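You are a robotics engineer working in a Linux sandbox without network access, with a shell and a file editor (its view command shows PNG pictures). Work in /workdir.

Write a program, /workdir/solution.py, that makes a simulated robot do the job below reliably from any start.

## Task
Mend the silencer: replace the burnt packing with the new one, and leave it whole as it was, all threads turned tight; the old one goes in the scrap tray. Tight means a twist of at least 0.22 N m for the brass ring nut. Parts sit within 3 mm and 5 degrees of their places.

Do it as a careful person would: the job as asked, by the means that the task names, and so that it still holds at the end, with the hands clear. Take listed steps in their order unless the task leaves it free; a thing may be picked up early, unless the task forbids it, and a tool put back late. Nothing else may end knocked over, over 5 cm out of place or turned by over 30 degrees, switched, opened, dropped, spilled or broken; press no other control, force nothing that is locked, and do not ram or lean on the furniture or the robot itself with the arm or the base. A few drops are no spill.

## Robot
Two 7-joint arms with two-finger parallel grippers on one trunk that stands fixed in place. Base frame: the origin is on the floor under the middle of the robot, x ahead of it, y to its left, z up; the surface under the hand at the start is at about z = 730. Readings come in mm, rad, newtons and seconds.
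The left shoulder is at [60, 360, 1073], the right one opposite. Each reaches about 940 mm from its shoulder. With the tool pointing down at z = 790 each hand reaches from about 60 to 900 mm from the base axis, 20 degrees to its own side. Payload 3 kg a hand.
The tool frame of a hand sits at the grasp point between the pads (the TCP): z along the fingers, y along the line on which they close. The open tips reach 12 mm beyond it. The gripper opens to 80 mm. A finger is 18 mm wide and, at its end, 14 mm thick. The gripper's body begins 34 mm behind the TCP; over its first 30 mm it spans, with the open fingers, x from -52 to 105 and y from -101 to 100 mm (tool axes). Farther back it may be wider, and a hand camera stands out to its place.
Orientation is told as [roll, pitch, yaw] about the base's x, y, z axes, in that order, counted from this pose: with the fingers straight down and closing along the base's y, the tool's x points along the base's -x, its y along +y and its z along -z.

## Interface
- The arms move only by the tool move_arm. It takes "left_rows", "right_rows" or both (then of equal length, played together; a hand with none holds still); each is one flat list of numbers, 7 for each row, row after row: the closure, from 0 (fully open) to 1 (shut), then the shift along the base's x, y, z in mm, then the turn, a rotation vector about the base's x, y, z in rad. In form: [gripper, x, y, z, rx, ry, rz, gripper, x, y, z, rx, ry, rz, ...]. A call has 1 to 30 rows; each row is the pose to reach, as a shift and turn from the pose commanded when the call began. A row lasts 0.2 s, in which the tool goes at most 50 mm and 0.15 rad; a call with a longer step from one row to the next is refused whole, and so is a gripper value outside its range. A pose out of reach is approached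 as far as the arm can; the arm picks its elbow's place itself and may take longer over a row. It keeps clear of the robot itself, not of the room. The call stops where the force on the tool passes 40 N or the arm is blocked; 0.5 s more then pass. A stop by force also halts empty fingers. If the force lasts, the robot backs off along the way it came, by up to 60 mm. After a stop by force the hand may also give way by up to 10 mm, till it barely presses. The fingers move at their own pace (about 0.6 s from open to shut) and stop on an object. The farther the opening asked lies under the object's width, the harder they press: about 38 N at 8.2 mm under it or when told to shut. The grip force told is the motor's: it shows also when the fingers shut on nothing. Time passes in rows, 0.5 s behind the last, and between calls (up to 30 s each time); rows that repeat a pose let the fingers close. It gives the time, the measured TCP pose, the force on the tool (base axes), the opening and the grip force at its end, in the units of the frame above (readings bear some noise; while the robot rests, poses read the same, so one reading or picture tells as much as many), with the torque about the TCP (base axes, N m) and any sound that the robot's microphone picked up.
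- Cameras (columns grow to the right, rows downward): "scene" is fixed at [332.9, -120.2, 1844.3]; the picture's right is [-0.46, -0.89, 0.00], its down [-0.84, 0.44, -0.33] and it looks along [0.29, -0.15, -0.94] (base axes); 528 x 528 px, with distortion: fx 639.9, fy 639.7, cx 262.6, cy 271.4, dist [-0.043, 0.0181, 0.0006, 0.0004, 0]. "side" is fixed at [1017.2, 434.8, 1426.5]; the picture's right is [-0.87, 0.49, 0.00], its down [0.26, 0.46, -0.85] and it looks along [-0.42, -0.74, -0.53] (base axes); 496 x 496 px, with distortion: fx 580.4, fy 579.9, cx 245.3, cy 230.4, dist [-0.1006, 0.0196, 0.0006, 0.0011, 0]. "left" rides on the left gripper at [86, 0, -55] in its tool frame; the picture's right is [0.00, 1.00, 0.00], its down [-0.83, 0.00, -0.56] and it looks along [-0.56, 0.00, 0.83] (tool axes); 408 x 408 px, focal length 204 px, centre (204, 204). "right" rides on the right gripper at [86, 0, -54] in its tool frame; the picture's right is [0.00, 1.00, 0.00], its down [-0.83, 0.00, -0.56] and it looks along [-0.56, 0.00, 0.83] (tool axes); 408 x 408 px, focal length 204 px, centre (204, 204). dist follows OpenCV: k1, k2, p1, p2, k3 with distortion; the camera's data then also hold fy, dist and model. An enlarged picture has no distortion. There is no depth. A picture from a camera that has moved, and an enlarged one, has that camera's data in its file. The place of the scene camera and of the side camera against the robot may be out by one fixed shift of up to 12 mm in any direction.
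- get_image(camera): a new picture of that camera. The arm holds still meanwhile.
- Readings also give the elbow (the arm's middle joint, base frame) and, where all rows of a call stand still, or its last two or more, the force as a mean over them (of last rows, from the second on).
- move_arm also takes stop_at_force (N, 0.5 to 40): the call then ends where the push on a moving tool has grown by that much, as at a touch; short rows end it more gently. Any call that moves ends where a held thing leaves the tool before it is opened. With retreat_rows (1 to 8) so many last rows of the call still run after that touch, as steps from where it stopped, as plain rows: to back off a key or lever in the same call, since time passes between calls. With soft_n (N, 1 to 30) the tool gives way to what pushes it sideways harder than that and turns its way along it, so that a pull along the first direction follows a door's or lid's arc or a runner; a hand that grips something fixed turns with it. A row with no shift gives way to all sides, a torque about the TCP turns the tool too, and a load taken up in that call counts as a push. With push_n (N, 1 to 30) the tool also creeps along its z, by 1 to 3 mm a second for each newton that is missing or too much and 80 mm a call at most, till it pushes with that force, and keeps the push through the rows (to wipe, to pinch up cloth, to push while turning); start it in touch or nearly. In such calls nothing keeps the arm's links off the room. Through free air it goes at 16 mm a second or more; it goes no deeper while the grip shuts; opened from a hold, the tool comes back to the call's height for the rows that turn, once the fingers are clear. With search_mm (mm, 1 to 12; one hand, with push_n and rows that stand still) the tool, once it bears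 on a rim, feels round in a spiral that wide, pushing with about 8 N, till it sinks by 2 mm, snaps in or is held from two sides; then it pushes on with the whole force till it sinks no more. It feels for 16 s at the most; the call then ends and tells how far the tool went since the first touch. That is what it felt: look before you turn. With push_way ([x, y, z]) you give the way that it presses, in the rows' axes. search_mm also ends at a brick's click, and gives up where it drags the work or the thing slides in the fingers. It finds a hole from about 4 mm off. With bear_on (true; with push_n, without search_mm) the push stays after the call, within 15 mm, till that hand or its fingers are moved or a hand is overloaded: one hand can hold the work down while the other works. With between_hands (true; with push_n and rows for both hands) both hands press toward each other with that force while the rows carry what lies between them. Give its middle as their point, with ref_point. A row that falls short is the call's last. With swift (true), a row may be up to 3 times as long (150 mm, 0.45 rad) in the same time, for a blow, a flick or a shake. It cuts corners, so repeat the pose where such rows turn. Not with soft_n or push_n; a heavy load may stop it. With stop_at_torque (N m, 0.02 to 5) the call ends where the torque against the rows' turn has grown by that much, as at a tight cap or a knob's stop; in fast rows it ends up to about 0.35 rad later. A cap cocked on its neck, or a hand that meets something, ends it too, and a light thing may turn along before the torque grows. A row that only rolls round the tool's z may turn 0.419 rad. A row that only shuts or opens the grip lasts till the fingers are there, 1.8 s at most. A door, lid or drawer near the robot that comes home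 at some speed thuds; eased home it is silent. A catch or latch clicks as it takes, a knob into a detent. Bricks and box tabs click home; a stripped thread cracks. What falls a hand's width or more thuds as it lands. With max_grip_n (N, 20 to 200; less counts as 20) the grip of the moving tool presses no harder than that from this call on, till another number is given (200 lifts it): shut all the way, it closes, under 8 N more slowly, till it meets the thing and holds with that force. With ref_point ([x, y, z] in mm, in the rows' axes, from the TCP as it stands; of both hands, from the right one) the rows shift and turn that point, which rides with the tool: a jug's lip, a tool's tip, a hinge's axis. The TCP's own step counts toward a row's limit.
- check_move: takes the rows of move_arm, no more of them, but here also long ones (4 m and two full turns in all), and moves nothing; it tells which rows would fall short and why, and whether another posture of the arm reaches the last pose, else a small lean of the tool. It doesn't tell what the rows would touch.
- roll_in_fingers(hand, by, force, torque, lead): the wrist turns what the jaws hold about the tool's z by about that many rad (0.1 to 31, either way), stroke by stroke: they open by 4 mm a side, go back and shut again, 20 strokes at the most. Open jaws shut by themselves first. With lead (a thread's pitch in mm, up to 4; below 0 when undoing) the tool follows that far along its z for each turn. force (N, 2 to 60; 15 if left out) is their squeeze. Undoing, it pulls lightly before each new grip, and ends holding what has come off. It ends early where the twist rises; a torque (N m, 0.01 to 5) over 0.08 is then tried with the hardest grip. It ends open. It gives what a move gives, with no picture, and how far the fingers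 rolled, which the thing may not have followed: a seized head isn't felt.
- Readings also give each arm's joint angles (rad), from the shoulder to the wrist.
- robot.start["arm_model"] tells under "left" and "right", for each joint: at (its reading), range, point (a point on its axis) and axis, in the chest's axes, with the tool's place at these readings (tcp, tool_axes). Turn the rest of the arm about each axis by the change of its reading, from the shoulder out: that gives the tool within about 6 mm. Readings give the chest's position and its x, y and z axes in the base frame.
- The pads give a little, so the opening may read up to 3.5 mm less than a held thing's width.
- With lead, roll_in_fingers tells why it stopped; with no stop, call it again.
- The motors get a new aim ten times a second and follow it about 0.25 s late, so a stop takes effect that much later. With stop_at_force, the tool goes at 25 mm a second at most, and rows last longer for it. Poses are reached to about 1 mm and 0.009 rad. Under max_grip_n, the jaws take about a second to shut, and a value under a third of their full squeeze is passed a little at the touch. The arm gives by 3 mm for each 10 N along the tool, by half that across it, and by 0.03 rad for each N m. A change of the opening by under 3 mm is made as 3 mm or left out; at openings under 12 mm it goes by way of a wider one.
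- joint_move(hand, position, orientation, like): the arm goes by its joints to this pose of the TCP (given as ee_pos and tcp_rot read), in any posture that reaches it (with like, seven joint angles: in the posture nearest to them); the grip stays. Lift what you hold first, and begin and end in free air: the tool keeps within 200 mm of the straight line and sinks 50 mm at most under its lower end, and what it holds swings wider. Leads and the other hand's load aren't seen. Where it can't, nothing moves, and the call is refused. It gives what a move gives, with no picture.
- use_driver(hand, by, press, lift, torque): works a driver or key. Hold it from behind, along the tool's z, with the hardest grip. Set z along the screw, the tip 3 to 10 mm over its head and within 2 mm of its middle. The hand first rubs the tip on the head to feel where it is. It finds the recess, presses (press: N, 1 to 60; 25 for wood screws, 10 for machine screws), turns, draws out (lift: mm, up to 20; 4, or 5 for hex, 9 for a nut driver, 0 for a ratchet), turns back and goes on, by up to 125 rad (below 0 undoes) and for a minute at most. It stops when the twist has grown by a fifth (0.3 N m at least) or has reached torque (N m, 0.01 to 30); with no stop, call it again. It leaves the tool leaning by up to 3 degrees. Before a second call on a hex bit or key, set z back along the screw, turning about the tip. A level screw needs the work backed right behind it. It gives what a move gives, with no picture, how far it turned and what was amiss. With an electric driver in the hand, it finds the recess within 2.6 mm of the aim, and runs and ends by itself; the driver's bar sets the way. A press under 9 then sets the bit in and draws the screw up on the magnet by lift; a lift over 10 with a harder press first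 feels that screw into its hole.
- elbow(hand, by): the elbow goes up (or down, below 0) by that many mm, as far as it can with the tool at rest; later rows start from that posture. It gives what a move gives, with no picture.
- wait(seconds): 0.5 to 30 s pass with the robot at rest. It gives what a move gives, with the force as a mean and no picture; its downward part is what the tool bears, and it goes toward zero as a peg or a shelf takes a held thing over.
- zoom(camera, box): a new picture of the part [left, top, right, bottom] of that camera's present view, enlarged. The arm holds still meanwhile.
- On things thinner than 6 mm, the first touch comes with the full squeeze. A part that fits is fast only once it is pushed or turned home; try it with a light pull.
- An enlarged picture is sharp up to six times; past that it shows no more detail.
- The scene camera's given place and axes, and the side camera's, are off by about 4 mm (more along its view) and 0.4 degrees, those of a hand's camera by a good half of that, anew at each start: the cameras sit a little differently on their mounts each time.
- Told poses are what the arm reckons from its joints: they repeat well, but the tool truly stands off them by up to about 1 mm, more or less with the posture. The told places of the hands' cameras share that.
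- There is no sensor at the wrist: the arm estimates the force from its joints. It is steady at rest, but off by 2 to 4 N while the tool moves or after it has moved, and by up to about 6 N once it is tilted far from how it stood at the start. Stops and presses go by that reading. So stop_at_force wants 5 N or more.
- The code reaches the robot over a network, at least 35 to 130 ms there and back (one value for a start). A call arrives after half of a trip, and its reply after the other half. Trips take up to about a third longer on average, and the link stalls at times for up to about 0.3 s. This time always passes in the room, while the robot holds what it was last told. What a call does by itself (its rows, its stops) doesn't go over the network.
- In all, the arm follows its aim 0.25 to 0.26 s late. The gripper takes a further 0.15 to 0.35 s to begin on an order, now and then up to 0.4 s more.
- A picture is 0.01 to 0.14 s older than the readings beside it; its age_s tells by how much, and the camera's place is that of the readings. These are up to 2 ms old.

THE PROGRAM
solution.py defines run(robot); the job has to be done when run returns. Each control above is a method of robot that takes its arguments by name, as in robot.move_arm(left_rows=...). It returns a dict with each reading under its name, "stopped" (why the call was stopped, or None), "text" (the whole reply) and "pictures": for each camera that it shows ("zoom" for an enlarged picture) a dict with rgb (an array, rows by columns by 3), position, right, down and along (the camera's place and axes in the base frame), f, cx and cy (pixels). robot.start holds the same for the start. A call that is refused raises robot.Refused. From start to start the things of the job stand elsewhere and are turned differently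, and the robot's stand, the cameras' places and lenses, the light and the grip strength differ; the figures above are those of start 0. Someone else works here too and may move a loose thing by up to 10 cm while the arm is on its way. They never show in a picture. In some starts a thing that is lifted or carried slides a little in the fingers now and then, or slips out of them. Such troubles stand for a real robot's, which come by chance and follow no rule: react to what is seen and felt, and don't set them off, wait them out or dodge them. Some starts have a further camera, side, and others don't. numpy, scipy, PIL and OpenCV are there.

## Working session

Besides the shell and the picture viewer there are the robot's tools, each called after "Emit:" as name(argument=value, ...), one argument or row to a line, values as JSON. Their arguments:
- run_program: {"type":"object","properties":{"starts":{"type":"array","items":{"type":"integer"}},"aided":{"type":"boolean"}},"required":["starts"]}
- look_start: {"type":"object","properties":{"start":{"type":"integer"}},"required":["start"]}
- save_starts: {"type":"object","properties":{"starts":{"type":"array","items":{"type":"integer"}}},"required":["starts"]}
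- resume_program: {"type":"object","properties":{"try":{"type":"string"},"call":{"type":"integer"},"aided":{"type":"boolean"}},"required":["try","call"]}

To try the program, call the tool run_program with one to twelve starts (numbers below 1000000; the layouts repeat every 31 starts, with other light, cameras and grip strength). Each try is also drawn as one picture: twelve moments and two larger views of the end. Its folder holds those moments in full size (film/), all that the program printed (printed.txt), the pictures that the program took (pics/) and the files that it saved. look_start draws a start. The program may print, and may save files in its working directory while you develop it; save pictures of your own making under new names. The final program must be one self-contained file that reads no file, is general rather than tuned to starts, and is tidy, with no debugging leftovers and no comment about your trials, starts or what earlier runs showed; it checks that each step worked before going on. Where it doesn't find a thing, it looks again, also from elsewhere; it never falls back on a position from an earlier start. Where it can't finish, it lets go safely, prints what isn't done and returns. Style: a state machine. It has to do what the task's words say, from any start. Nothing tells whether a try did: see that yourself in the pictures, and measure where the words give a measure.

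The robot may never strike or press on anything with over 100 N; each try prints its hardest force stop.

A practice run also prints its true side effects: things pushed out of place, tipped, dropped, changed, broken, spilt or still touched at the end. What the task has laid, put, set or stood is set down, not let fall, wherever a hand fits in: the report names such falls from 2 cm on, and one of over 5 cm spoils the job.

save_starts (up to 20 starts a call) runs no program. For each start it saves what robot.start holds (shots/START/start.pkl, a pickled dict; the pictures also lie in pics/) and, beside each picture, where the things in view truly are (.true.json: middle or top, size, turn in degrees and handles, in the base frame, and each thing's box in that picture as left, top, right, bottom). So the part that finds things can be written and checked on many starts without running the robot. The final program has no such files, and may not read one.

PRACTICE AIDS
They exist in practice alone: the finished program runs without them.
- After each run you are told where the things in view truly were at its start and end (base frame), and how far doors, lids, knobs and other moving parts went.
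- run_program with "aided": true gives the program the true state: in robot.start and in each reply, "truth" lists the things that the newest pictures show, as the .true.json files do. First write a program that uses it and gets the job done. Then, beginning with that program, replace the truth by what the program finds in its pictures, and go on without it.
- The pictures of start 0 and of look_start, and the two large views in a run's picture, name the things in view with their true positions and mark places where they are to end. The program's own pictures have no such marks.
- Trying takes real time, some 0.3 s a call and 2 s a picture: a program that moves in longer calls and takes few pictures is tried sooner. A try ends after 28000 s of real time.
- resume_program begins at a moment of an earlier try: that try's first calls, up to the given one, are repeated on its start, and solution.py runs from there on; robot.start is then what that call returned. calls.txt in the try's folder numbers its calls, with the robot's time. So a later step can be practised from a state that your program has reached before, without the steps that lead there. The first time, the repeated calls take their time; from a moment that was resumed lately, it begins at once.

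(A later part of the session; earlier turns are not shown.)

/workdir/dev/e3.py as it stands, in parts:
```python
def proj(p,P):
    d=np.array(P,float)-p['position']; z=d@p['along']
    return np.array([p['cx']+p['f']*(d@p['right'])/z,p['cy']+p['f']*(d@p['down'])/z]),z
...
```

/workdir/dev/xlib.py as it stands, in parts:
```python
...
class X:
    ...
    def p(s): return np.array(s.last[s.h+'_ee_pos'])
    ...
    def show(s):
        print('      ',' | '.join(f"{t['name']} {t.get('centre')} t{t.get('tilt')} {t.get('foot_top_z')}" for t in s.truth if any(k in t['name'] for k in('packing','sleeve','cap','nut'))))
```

Emit:
resume_program(
  try="009_start0",
  call=177,
  aided=true,
)

```text
start 0: the program ran to its end; ended at 536 s after 23 calls; force stops 0; side effects: none; picture: runs/011_start0/film.png
truly, at the start (base frame, mm): new packing middle [776.0, -177.0, 786.0], turned -21.0 degrees; silencer sleeve middle [760.0, -255.0, 832.0], turned -90.0 degrees; blue end cap middle [760.0, -255.0, 900.0], turned -90.0 degrees; brass ring nut middle [760.0, -255.0, 918.0], turned -90.0 degrees; scrap tray top [605.0, -138.0, 734.0], turned -90.0 degrees; large white bulb middle [580.0, 133.0, 757.0], turned -90.0 degrees; small orange bulb middle [580.0, 85.0, 754.0], turned -90.0 degrees; small orange bulb middle [580.0, 37.0, 754.0], turned -90.0 degrees; wide red lens middle [695.0, 0.0, 757.0], turned -90.0 degrees; round orange lens middle [605.0, 250.0, 754.0], turned -90.0 degrees; red reflector button middle [660.0, 93.0, 737.0], turned -90.0 degrees; bulb rack middle [580.0, 85.0, 737.0], turned -90.0 degrees; chrome reflector bowl middle [670.0, 165.0, 741.0], turned -90.0 degrees; round orange lens middle [705.0, 250.0, 754.0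], turned -90.0 degrees; black lamp housing middle [785.0, 115.0, 744.0], turned -90.0 degrees; scrap tray middle [605.0, -138.0, 747.0], turned -90.0 degrees
truly, at the end (base frame, mm): new packing middle [760.0, -255.0, 831.0], turned 31.0 degrees; silencer sleeve middle [760.0, -255.0, 832.0], turned -83.0 degrees; blue end cap middle [760.0, -255.0, 900.0], turned -100.0 degrees; brass ring nut middle [760.0, -255.0, 918.0], turned 80.0 degrees; burnt packing middle [605.0, -138.0, 790.0], turned -89.0 degrees; scrap tray top [605.0, -138.0, 734.0], turned -90.0 degrees; scrap tray middle [605.0, -138.0, 747.0], turned -90.0 degrees; silencer leaflet middle [935.0, -441.0, 863.0], turned -88.0 degrees; wide red lens middle [695.0, 0.0, 757.0], turned -90.0 degrees; large white bulb middle [580.0, 133.0, 757.0], turned -90.0 degrees; small orange bulb middle [580.0, 37.0, 754.0], turned -90.0 degrees; small orange bulb middle [580.0, 85.0, 754.0], turned -90.0 degrees; round orange lens middle [605.0, 250.0, 754.0], turned -90.0 degrees; red reflector button middle [660.0, 93.0, 737.0], turned -90.0 degrees; bulb rack middle [580.0, 85.0, 737.0], turned -90.0 degrees; chrome reflector bowl middle [670.0, 165.0, 741.0], turned -90.0 degrees
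empty rot 1.45 Tz -0.06 w 57.5 0.1 ([86.0], [918.0]) None []
empty rot 1.407 Tz -0.01 w 57.5 0.1 ([86.0], [918.0]) None []
empty rot 1.342 Tz -0.09 w 57.5 0.0 ([86.0], [918.0]) None []
grip rot 1.342 Tz -0.07 w 34.9 38.3 ([86.0], [918.0]) None []
turn rot 1.286 Tz -0.15 w 34.5 38.1 ([86.0], [918.0]) None []
turn rot 1.237 Tz 0.18 w 34.4 37.7 ([86.0], [918.0]) None []
turn rot 1.181 Tz 0.49 w 34.4 37.9 ([84.0], [918.0]) None []
turn rot 1.126 Tz 0.43 w 34.4 37.8 ([81.0], [918.0]) None []
turn rot 1.061 Tz 0.52 w 34.8 37.8 ([81.0], [918.0]) None []
turn rot 1.0 Tz 0.56 w 35.1 37.9 ([81.0], [918.0]) None []
turn rot 0.939 Tz 0.28 w 35.3 37.9 ([81.0], [918.0]) None []
turn rot 0.873 Tz 0.11 w 35.3 37.7 ([80.0], [918.0]) None []
turn rot 0.812 Tz 0.13 w 35.2 38.0 ([80.0], [918.0]) None []
turn rot 0.749 Tz 0.22 w 35.0 37.9 ([80.0], [918.0]) None []
turn rot 0.686 Tz -0.2 w 34.6 37.9 ([80.0], [918.0]) None []
turn rot 0.634 Tz 0.38 w 34.4 38.1 ([80.0], [918.0]) None []
turn rot 0.585 Tz 0.55 w 34.4 37.9 ([80.0], [918.0]) None []
turn rot 0.522 Tz 0.55 w 34.8 38.0 ([80.0], [918.0]) None []
open rot 0.504 Tz -0.01 w 55.8 0.1 ([80.0], [918.0]) None []
['right_ee_pos', 'right_tcp_rot', 'right_wrist_force', 'right_mean force', 'right_wrist_torque', 'right_width', 'right_finger_force', 'right_joint angles', 'right_elbow', "right joints allow a turn about the tool's z of"]
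```

```bash
mkdir -p /workdir/dev/src; cd /workdir; cat > dev/src/10_geometry.py <<'E'
"""Repack the silencer: nut, cap, sleeve and burnt packing off; new packing, sleeve, cap, nut on.

Lengths are in mm, angles in rad, all in the base frame. The file has five parts: the shapes of
the things, seeing them, moving the arm, choosing grips, and the state machine that does the job.
"""
import math
from dataclasses import dataclass, field

import cv2
import numpy as np
from scipy import ndimage
from scipy.spatial.transform import Rotation

UP = np.array([0.0, 0.0, 1.0])


def unit(v):
    v = np.asarray(v, float)
    return v / np.maximum(np.linalg.norm(v, axis=-1, keepdims=True), 1e-9)


def turn(rotvec):
    return Rotation.from_rotvec(rotvec).as_matrix()


def rotvec_of(matrix):
    return Rotation.from_matrix(matrix).as_rotvec()


def turn_between(a, b):
    """The least rotation that takes direction a to direction b."""
    axis = np.cross(a, b)
    return turn(unit(axis) * math.atan2(np.linalg.norm(axis), np.dot(a, b)))


def at_height(p, z):
    return np.array([p[0], p[1], z], float)


def flat_distance(a, b):
    return math.hypot(a[0] - b[0], a[1] - b[1])


# ---------------------------------------------------------------------------------------------
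# The things. All parts are round, so a pose is a centre and an axis.
# ---------------------------------------------------------------------------------------------

SIDE, TOP, BOTTOM = (1.0, 0.0), (0.0, 1.0), (0.0, -1.0)


@dataclass(frozen=True)
class Shape:
    """A body of revolution; heights count from its centre, along its axis.

    rings: (radius, height, faces); a ring shows where one of its faces, each given by its
    normal (outward, upward), looks toward the camera.
    walls: (radius, from, to) of the cylinders whose outline shows.
    """
    name: str
    colour: str
    radius: float
    length: float
    bore: float
    rings: tuple
    walls: tuple


def pipe(name, colour, radius, length, bore, chamfer):
    h = length / 2
    rings = []
    for sign, end in ((1, TOP), (-1, BOTTOM)):
        bevel = (0.707, 0.707 * sign)
        rings += [(radius, sign * (h - chamfer), (SIDE, bevel if chamfer else end)),
                  (bore, sign * h, (end,))]
    return Shape(name, colour, radius, length, bore, tuple(rings),
                 ((radius, chamfer - h, h - chamfer),))


CONE = (0.55, 0.83)
NUT = pipe("brass ring nut", "brass", 17.7, 14.0, 10.6, 0.8)
SLEEVE = pipe("sleeve", "steel", 28.5, 130.0, 27.0, 0.0)
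NEW = pipe("new packing", "white", 25.0, 112.0, 12.0, 1.0)
OLD = pipe("burnt packing", "black", 25.0, 112.0, 12.0, 1.0)
CAP = Shape("blue end cap", "blue", 28.5, 22.0, 11.8,
            ((28.5, 3.0, (SIDE, CONE)), (28.5, -3.0, (SIDE, BOTTOM)), (11.8, 11.0, (TOP,)),
             (26.0, -11.0, (BOTTOM,)), (11.8, -11.0, (BOTTOM,))),
            ((28.5, -3.0, 3.0),))
TIP = Shape("threaded end", "steel", 10.0, 16.0, 8.0,
            ((8.0, 8.0, (TOP,)),), ((10.0, -8.0, 6.5),))


@dataclass
class Pose:
    centre: np.ndarray
    axis: np.ndarray = field(default_factory=UP.copy)

    @property
    def lean(self):
        """The angle between the axis and the vertical, whichever end is up."""
        return math.acos(min(1.0, abs(self.axis[2])))

    def moved(self, rotation, shift):
        return Pose(rotation @ self.centre + shift, rotation @ self.axis)


def outline(shape, centres, axes, eye, spacing):
    """The edges of a shape in N poses, seen from eye: points and tangents (N, M, 3), shown (N, M)."""
    offset = eye - centres
    up = np.sum(offset * axes, -1)
    across = offset - up[:, None] * axes
    far = np.maximum(np.linalg.norm(across, axis=-1), 1e-6)
    e1 = across / far[:, None]
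    e2 = np.cross(axes, e1)
    points, tangents, shown = [], [], []
    for radius, height, faces in shape.rings:
        count = max(8, int(2 * math.pi * radius / spacing))
        angle = (np.arange(count) + 0.5) * 2 * math.pi / count
        cos, sin = np.cos(angle)[None, :, None], np.sin(angle)[None, :, None]
        out = cos * e1[:, None] + sin * e2[:, None]
        points.append(centres[:, None] + radius * out + height * axes[:, None])
        tangents.append(cos * e2[:, None] - sin * e1[:, None])
        toward = far[:, None] * cos[..., 0] - radius, (up - height)[:, None]
        shown.append(np.any([a * toward[0] + b * toward[1] > 0.04 * np.hypot(*toward)
                             for a, b in faces], axis=0))
    for radius, low, high in shape.walls:
        count = max(1, int((high - low) / spacing))
        heights = low + (np.arange(count) + 0.5) * (high - low) / count
        cos = np.minimum(radius / far, 1.0)[:, None]
        for sign in (1, -1):
            out = cos * e1 + sign * np.sqrt(1 - cos ** 2) * e2
            points.append((centres + radius * out)[:, None] + heights[None, :, None] * axes[:, None])
            tangents.append(np.repeat(axes[:, None], count, 1))
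            shown.append(np.repeat(cos < 0.98, count, 1))
    return np.concatenate(points, 1), np.concatenate(tangents, 1), np.concatenate(shown, 1)


def behind_box(points, eye, low, high):
    """Whether a box hides the points from the eye."""
    ray = points - eye
    ray = np.where(np.abs(ray) < 1e-9, 1e-9, ray)
    a, b = (np.asarray(low) - eye) / ray, (np.asarray(high) - eye) / ray
    enter, leave = np.minimum(a, b).max(-1), np.maximum(a, b).min(-1)
    return (enter < leave) & (enter < 1) & (leave > 0)


def behind_post(points, eye, post):
    """Whether an upright cylinder (x, y, radius, foot, top) hides the points from the eye."""
    x, y, radius, foot, top = post
    ray, start = points - eye, eye[:2] - (x, y)
    a = np.maximum(np.sum(ray[..., :2] ** 2, -1), 1e-9)
    b = ray[..., :2] @ start
    root = np.sqrt(np.maximum(b * b - a * (start @ start - radius ** 2), 0))
    rise = np.where(np.abs(ray[..., 2]) < 1e-9, 1e-9, ray[..., 2])
    c, d = (foot - eye[2]) / rise, (top - eye[2]) / rise
    enter = np.maximum((-b - root) / a, np.minimum(c, d))
    leave = np.minimum((-b + root) / a, np.maximum(c, d))
    return (enter < leave) & (enter < 0.999) & (leave > 0)
E
cat > dev/src/20_view.py <<'E'


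# ---------------------------------------------------------------------------------------------
# Seeing
# ---------------------------------------------------------------------------------------------

class View:
    """A picture with its camera. hand: (TCP, tool axes, opening) if the camera rides on one."""

    def __init__(self, picture, hand=None, mount=np.zeros(6)):
        self.rgb = np.asarray(picture["rgb"])
        self.size = np.array(self.rgb.shape[1::-1])
        self.focal = np.array([picture["f"], picture.get("fy", picture["f"])], float)
        self.middle = np.array([picture["cx"], picture["cy"]], float) - 0.5
        self.dist = picture.get("dist")
        self.hand = hand
        axes = np.array([picture[k] for k in ("right", "down", "along")], float).T
        self.told = np.array(picture["position"], float), Rotation.from_matrix(axes).as_matrix()
        self.set_mount(mount)
        red, green, blue = np.moveaxis(np.log(self.rgb.astype(np.float32) + 14), -1, 0)
        self.tones = np.dstack([(red + green + blue) / 3, 0.9 * (red - green), 0.9 * (blue - green)])

    def set_mount(self, mount):
        """Correct the told camera by a shift and a turn, in tool axes for a hand camera."""
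        tool = np.eye(3) if self.hand is None else self.hand[1]
        self.eye = self.told[0] + tool @ mount[:3]
        self.axes = turn(tool @ mount[3:]) @ self.told[1]

    def project(self, points):
        local = (points - self.eye) @ self.axes
        xy = local[..., :2] / np.maximum(local[..., 2:], 1.0)
        if self.dist is not None:
            k1, k2, p1, p2 = self.dist[:4]
            x, y = np.clip(xy[..., 0], -1, 1), np.clip(xy[..., 1], -1, 1)
            r2 = x * x + y * y
            gain = 1 + k1 * r2 + k2 * r2 * r2
            xy = np.stack([x * gain + 2 * p1 * x * y + p2 * (r2 + 2 * x * x),
                           y * gain + 2 * p2 * x * y + p1 * (r2 + 2 * y * y)], -1)
        return xy * self.focal + self.middle

    def scale_at(self, point):
        """Pixels per mm."""
        return self.focal[0] / max((point - self.eye) @ self.axes[:, 2], 20.0)

    def shows(self, points, pixels, posts=()):
        """Whether points are in the picture and hidden neither by the hand nor by the posts."""
        shown = np.all((pixels > 2) & (pixels < self.size - 3), -1)
        shown &= (points - self.eye) @ self.axes[:, 2] > 15
        if self.hand is not None:
            tcp, tool, opening = self.hand
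            local, eye = (points - tcp) @ tool, (self.eye - tcp) @ tool
            local[..., 1] = np.abs(local[..., 1])
            half = opening / 2
            for low, high in (((-10, half - 1.5, -12), (10, half + 16, 13)),
                              ((-12, half + 2, -40), (12, half + 30, -6)),
                              ((-60, -110, -120), (22, 110, -33))):
                shown &= ~behind_box(local, eye, low, high)
        for post in posts:
            shown &= ~behind_post(points, self.eye, post)
        return shown

    def edges(self, shape, centres, axes, spacing, posts=()):
        """Outline points, their pixels, the edges' normals in the picture, and which show."""
        points, tangents, shown = outline(shape, centres, axes, self.eye, spacing)
        pixels = self.project(points)
        along = unit(self.project(points + 0.2 * tangents) - pixels)
        normals = np.stack([-along[..., 1], along[..., 0]], -1)
        return points, pixels, normals, shown & self.shows(points, pixels, posts)


def sample(image, pixels):
    """The image's values at pixel positions (..., 2)."""
    flat = pixels.reshape(-1, 2).astype(np.float32)
    flat = np.vstack([flat, np.zeros((-len(flat) % 1024, 2), np.float32)]).reshape(-1, 1024, 2)
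    values = cv2.remap(image, flat, None, cv2.INTER_LINEAR, borderMode=cv2.BORDER_REPLICATE)
    count = pixels.size // 2
    return values.reshape(-1, *image.shape[2:])[:count].reshape(pixels.shape[:-1] + image.shape[2:])


STRIP = 48


def edge_strips(view, shape, pose, reach, posts):
    """Edge strength on a strip across each outline point, and how a change of the pose
    (shift, turn) or of the camera's mount (shift, turn) moves the point along its strip."""
    scale = view.scale_at(pose.centre)
    points, pixels, normals, shown = (
        a[0] for a in view.edges(shape, pose.centre[None], pose.axis[None], 2.0, posts))
    points, pixels, normals = points[shown], pixels[shown], normals[shown]
    if not len(points):
        return np.zeros((0, 2 * STRIP + 1)), np.zeros((0, 12)), 1.0
    step = max(0.5, reach * scale / STRIP)
    across = np.arange(-STRIP, STRIP + 1)[None, :, None, None] * step
    along = np.linspace(-1, 1, 7)[None, None, :, None] * max(2.0, 0.9 * scale)
    tangents = normals[:, ::-1] * (1, -1)
    grid = pixels[:, None, None] + across * normals[:, None, None] + along * tangents[:, None, None]
    blur = max(1.0, 1.1 / step)
    slope = ndimage.gaussian_filter1d(sample(view.tones, grid).mean(2), blur, axis=1, order=1)
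    strength = np.linalg.norm(slope, axis=-1) * blur
    strength /= strength + 2.5 * np.median(strength) + 0.004
    gradient = np.stack([np.sum((view.project(points + 0.1 * e) - pixels) * normals, -1)
                         for e in np.eye(3)], -1) * 10 / step
    tool = np.eye(3) if view.hand is None else view.hand[1]
    motion = np.hstack([gradient, np.cross(points - pose.centre, gradient),
                        -gradient @ tool, -np.cross(points - view.eye, gradient) @ tool])
    return strength, motion, step


def read_strips(strength, offsets):
    """Strip values at offsets (K, M) from the strips' middles."""
    where = np.clip(offsets + STRIP, 0, 2 * STRIP - 1e-3)
    index = where.astype(int)
    rows = np.arange(len(strength))
    return strength[rows, index] + (where - index) * (strength[rows, index + 1] - strength[rows, index])


def spread(shift, tilt=(0, 0, 0), axes=np.eye(3), mount=(0,) * 6):
    """The doubt about a pose, as rows of (shift, turn, mount shift, mount turn)."""
    rows = np.zeros((12, 12))
    rows[:3, :3] = (axes * shift).T
    rows[3:6, 3:6] = (axes * tilt).T
    rows[6:, 6:] = np.diag(mount)
    return rows[np.abs(rows).sum(1) > 0]


@dataclass
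class Fit:
    pose: Pose
    support: float
    count: int
    mount: np.ndarray


def fit(sights, pose, doubt, mount=None):
    """Lay outlines on the edges of the pictures.

    sights: (view, shape, the shape's height over pose.centre, posts that may hide it).
    Fit.support is the share of the outline that lies on an edge.
    """
    random = np.random.default_rng(0)
    mount = np.zeros(6) if mount is None else mount.copy()
    total = np.zeros(len(doubt))
    lever = max(shape.length / 2 + abs(height) for _, shape, height, _ in sights)
    wide = 2.5 * max(np.linalg.norm(doubt * np.repeat([1, lever, 1, 150], 3), axis=1))
    support, count = 0.0, 0
    for reach, width in ((wide + 2, 1.0), (wide / 3 + 1.5, 0.25), (1.5, 0.0), (1.5, 0.0)):
        strips = []
        for view, shape, height, posts in sights:
            part = Pose(pose.centre + height * pose.axis, pose.axis)
            strength, motion, _ = edge_strips(view, shape, part, reach, posts)
            motion[:, 3:6] += np.cross(height * pose.axis, motion[:, :3])
            strips.append((strength, motion))
        strength = np.vstack([s for s, _ in strips])
        motion = np.vstack([m for _, m in strips]) @ doubt.T
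        count = len(strength)
        if count < 12:
            return Fit(pose, 0.0, count, mount)
        if width:
            best = search_strips(strength, motion, total, width, random)
        else:
            best, support = settle_strips(strength, motion, total)
        total += best
        change = best @ doubt
        pose = Pose(pose.centre + change[:3], turn(change[3:6]) @ pose.axis)
        if doubt[:, 6:].any():
            mount += change[6:]
            for view, *_ in sights:
                view.set_mount(mount)
    return Fit(pose, support, count, mount)


def search_strips(strength, motion, total, width, random):
    """The change, in units of the doubt, that puts most of the outline on edges."""
    strength = strength - ndimage.gaussian_filter1d(strength, 8, axis=1)
    trials = random.normal(size=(1500, len(total))) * width
    trials[0] = 0
    for blur in (3.0, 2.2, 1.5, 1.0, 0.7, 0.5):
        smooth = ndimage.gaussian_filter1d(strength, blur, axis=1)
        scores = read_strips(smooth, trials @ motion.T).mean(1) - 0.001 * np.sum((trials + total) ** 2, 1)
        elite = trials[np.argsort(-scores)[:30]]
        stiffness = motion.T @ motion / len(motion) / blur ** 2 + np.eye(len(total)) / (0.4 * width) ** 2
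        noise = random.normal(size=(690, len(total))) @ np.linalg.cholesky(np.linalg.inv(stiffness)).T
        trials = np.vstack([elite, np.tile(elite, (23, 1)) + noise])
    return elite[0]


def settle_strips(strength, motion, total):
    """Least squares on each strip's nearest edge; also gives the share of points that have one."""
    left, middle, right = strength[:, :-2], strength[:, 1:-1], strength[:, 2:]
    peak = (middle > left) & (middle >= right) & (middle > 0.42)
    places = np.arange(1 - STRIP, STRIP) + (right - left) / np.maximum(2 * (2 * middle - left - right), 1e-6)
    rows = np.arange(len(strength))
    change = np.zeros(len(total))
    for width in (3.5, 2.5, 2.0, 2.0):
        misses = places - (motion @ change)[:, None]
        weights = peak * middle ** 2 * np.exp(-0.5 * np.minimum(misses / width, 8) ** 2)
        nearest = weights.argmax(1)
        weighted = motion * weights[rows, nearest, None] / 8
        change = np.linalg.solve(weighted.T @ motion + np.eye(len(total)),
                                 weighted.T @ places[rows, nearest] - total)
    return change, float(np.mean(peak[rows, nearest] & (np.abs(misses[rows, nearest]) < 3)))
E
cat > dev/common.py <<'E'
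import glob,pickle,json,sys,os,time
SRC=sorted(glob.glob('/workdir/dev/src/*.py'))
def source(upto='99'): return ''.join(open(f).read() for f in SRC if os.path.basename(f)[:2]<=upto)
exec(compile(source(),'solution','exec'),globals())
def overlay(view,items,k=2):
    im=cv2.resize(view.rgb[:,:,::-1],None,fx=k,fy=k,interpolation=cv2.INTER_CUBIC)
    for shape,pose,posts in items:
        P,px,n,sh=view.edges(shape,pose.centre[None],pose.axis[None],2.0,posts)
        for u in px[sh]: cv2.circle(im,(int(((u[0]+.5)*k-.5)*16),int(((u[1]+.5)*k-.5)*16)),16,(0,0,255),-1,cv2.LINE_AA,4)
    return im
def tiles(ims,cols,sz,out='/workdir/dev/t.png'):
    L=[]
    for im in ims:
        k=sz/max(im.shape[:2]); im=cv2.resize(im,None,fx=k,fy=k,interpolation=cv2.INTER_AREA)
        c=np.zeros((sz,sz,3),np.uint8); c[:im.shape[0],:im.shape[1]]=im[:sz,:sz]; L.append(c)
    while len(L)%cols: L.append(L[0]*0)
    cv2.imwrite(out,np.vstack([np.hstack(L[k:k+cols]) for k in range(0,len(L),cols)]))
def label(im,t,y=20,s=0.7):
    cv2.putText(im,t,(4,y),0,s,(0,0,0),4); cv2.putText(im,t,(4,y),0,s,(0,255,255),1); return im
NAMES={'brass ring nut':NUT,'blue end cap':CAP,'silencer sleeve':SLEEVE,'new packing':NEW,'burnt packing':OLD}
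def loadpic(path):
    d=json.load(open(path[:-4]+'.json')); d['rgb']=cv2.imread(path)[:,:,::-1].copy(); return d
E
cat > dev/t1.py <<'E'
from common import *
ims=[]
for s in (1,16,17,2):
    L=pickle.load(open(f'/workdir/runs/010_start{s}/shots.pkl','rb'))
    for l in L:
        if not l['tag'].startswith(('near','held2')): continue
        name=l['tag'].split(' ',1)[1]; sh=NAMES[name]
        t=[t for t in l['truth'] if t['name']==name][0]
        v=View(l['pic'],(l['p'],l['R'],l['w']))
        c=np.array(t['centre']); t0=time.time()
        f=fit([(v,sh,0,())],Pose(c+[2,-2,1]),spread((3,3,3),(0.02,0.02,0)))
        print(s,l['tag'][:22].ljust(22),(l['R'].T@(f.pose.centre-c)).round(1),(l['R'].T@np.cross(UP,f.pose.axis)*57.3).round(1),round(f.support,2),f.count,round(time.time()-t0,2))
        if s==1: ims.append(label(overlay(v,[(sh,f.pose,())]),l['tag']))
tiles(ims,4,490)
E
cd dev && python3 t1.py
```

```text
1 held2 brass ring nut   [-1.9 -2.6  0.4] [ 0.4  1.  -0. ] 0.92 83 0.05
1 near blue end cap      [-1.3 -3.1 -2.8] [ 0.1 -0.6 -0. ] 0.71 166 0.09
1 held2 blue end cap     [-5.1 -2.3  2.6] [-0.2  1.7  0. ] 0.53 121 0.06
1 near silencer sleeve   [-0.7 -2.9  0.7] [-0.   0.2  0. ] 0.84 243 0.12
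1 held2 silencer sleeve  [-1.8 -2.1  0.4] [ 0.3  0.6 -0.1] 0.92 304 0.15
1 near burnt packing     [-1. -3.  1.] [ 0.  -0.2 -0. ] 0.84 243 0.12
1 held2 burnt packing    [-1.1 -2.8  1.7] [-0.1  0.3 -0. ] 0.88 211 0.11
1 near new packing       [-1.  -1.9 -1.5] [ 0.  -0.3 -0. ] 0.9 225 0.14
1 held2 new packing      [-1.3 -2.2  1.4] [-0.2 -0.3  0. ] 0.87 202 0.13
1 near silencer sleeve   [-1.3 -2.  -0.5] [ 0.  -0.1 -0. ] 0.87 243 0.14
1 held2 silencer sleeve  [-1.1 -2.8  1. ] [ 0.   0.7 -0. ] 0.89 308 0.16
1 near blue end cap      [-1.  -1.9 -4.5] [0.1 0.2 0. ] 0.65 166 0.06
1 held2 blue end cap     [-5.  -2.7  2.2] [-0.3  1.8  0. ] 0.47 121 0.04
1 near brass ring nut    [-1.8 -3.3  1.5] [-0.3  1.7 -0. ] 0.97 115 0.04
1 held2 brass ring nut   [-2.5 -2.4  1. ] [0.2 1.1 0. ] 0.93 84 0.03
16 held2 brass ring nut   [0.5 1.7 1.4] [-0.2  1.3 -0. ] 0.91 78 0.03
16 near blue end cap      [ 1.4  2.4 -2.1] [-0.3 -0.3  0. ] 0.74 164 0.06
16 held2 blue end cap     [ 1.3  1.6 -2.1] [-0.5  0.9  0. ] 0.53 122 0.05
16 near silencer sleeve   [3.  1.7 1.9] [-0.1  1.4  0. ] 0.81 238 0.09
16 held2 silencer sleeve  [1.1 1.6 0.4] [-0.3  0.9  0.1] 0.9 304 0.12
16 near burnt packing     [2.  1.5 1. ] [-0.1  0.   0. ] 0.87 243 0.09
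16 held2 burnt packing    [1.3 2.2 1.6] [-0.1 -0.2  0. ] 0.92 201 0.08
16 near new packing       [4.  1.7 0.3] [-0.   1.6  0. ] 0.91 143 0.06
16 held2 new packing      [ 1.1  2.1 -0.6] [ 0.4  0.5 -0.2] 0.93 198 0.07
16 near silencer sleeve   [2.8 2.1 1. ] [-0.1  1.6  0. ] 0.87 238 0.09
16 held2 silencer sleeve  [ 1.7  1.9 -0.1] [-0.6  0.3  0.2] 0.84 306 0.11
16 near blue end cap      [ 1.2  1.6 -3.4] [-0.1  0.4 -0. ] 0.66 166 0.06
16 held2 blue end cap     [ 0.9  1.8 -2.7] [-0.2  0.3  0. ] 0.48 122 0.04
16 near brass ring nut    [0.8 1.7 1.1] [-0.2  1.8 -0. ] 0.97 115 0.04
16 held2 brass ring nut   [1.3 1.5 1.7] [-0.5  1.   0. ] 0.9 71 0.03
17 held2 brass ring nut   [-1.2 -1.9  1.8] [-0.3  2.9 -0. ] 0.8 76 0.03
17 near blue end cap      [-0.2 -1.3 -1.6] [-0.  -0.7 -0. ] 0.74 164 0.06
17 held2 blue end cap     [-4.4 -1.6  2.7] [ 0.2  1.4 -0. ] 0.53 118 0.04
17 near silencer sleeve   [ 0.7 -1.4  1. ] [-0.  0.  0.] 0.87 239 0.08
17 held2 silencer sleeve  [-0.3 -0.8  2. ] [ 0.1  0.8 -0. ] 0.89 299 0.1
17 near burnt packing     [-0.  -1.3  1.9] [ 0.1 -0.1 -0. ] 0.84 245 0.08
17 held2 burnt packing    [-0.5 -1.5  2.9] [0.2 0.3 0. ] 0.92 204 0.07
17 near new packing       [ 2.4 -1.6  1.1] [-0.   1.8 -0. ] 0.9 143 0.07
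17 held2 new packing      [ 0.8 -0.8 -0.6] [ 0.   0.2 -0. ] 0.94 202 0.11
17 near silencer sleeve   [ 1.2 -1.1  2.3] [ 0.1  1.7 -0. ] 0.85 237 0.12
17 held2 silencer sleeve  [ 0.3 -1.   0.7] [ 0.3  0.7 -0.1] 0.83 304 0.16
17 near blue end cap      [ 1.2 -0.7 -3. ] [ 0.3  0.5 -0. ] 0.66 166 0.09
17 held2 blue end cap     [-3.6 -1.3  3.5] [-0.2  1.8  0. ] 0.52 120 0.07
17 near brass ring nut    [-0.4 -1.   2.1] [-0.4  1.8  0. ] 0.9 115 0.07
17 held2 brass ring nut   [-0.6 -1.3  2. ] [-0.5  1.1  0. ] 0.89 75 0.05
2 held2 brass ring nut   [-0.8  0.   2.2] [-0.2  0.1  0. ] 0.82 78 0.05
2 near blue end cap      [-0.5  0.3 -1.1] [ 0.1 -1.5 -0. ] 0.7 164 0.09
2 held2 blue end cap     [ 0.5 -0.1  1.3] [-0.6  1.4  0. ] 0.49 116 0.07
2 near silencer sleeve   [-0.8  0.2  1.3] [ 0.   0.1 -0. ] 0.73 244 0.14
2 held2 silencer sleeve  [-1.1 -0.1  3.5] [ 0.   1.9 -0. ] 0.72 298 0.16
2 near burnt packing     [-0.5  0.2  2.6] [ 0.1 -0.3 -0. ] 0.77 247 0.13
2 held2 burnt packing    [-0.4 -0.4  3.1] [-0.3 -0.1  0. ] 0.86 201 0.11
2 near new packing       [ 1.2 -0.2  1.6] [ 0.   0.9 -0. ] 0.83 149 0.08
2 held2 new packing      [ 0.2 -0.2  0.1] [-0.1  0.7  0. ] 0.89 193 0.1
2 near silencer sleeve   [ 1.7 -0.   3.7] [ 0.1  1.8 -0. ] 0.68 237 0.09
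```

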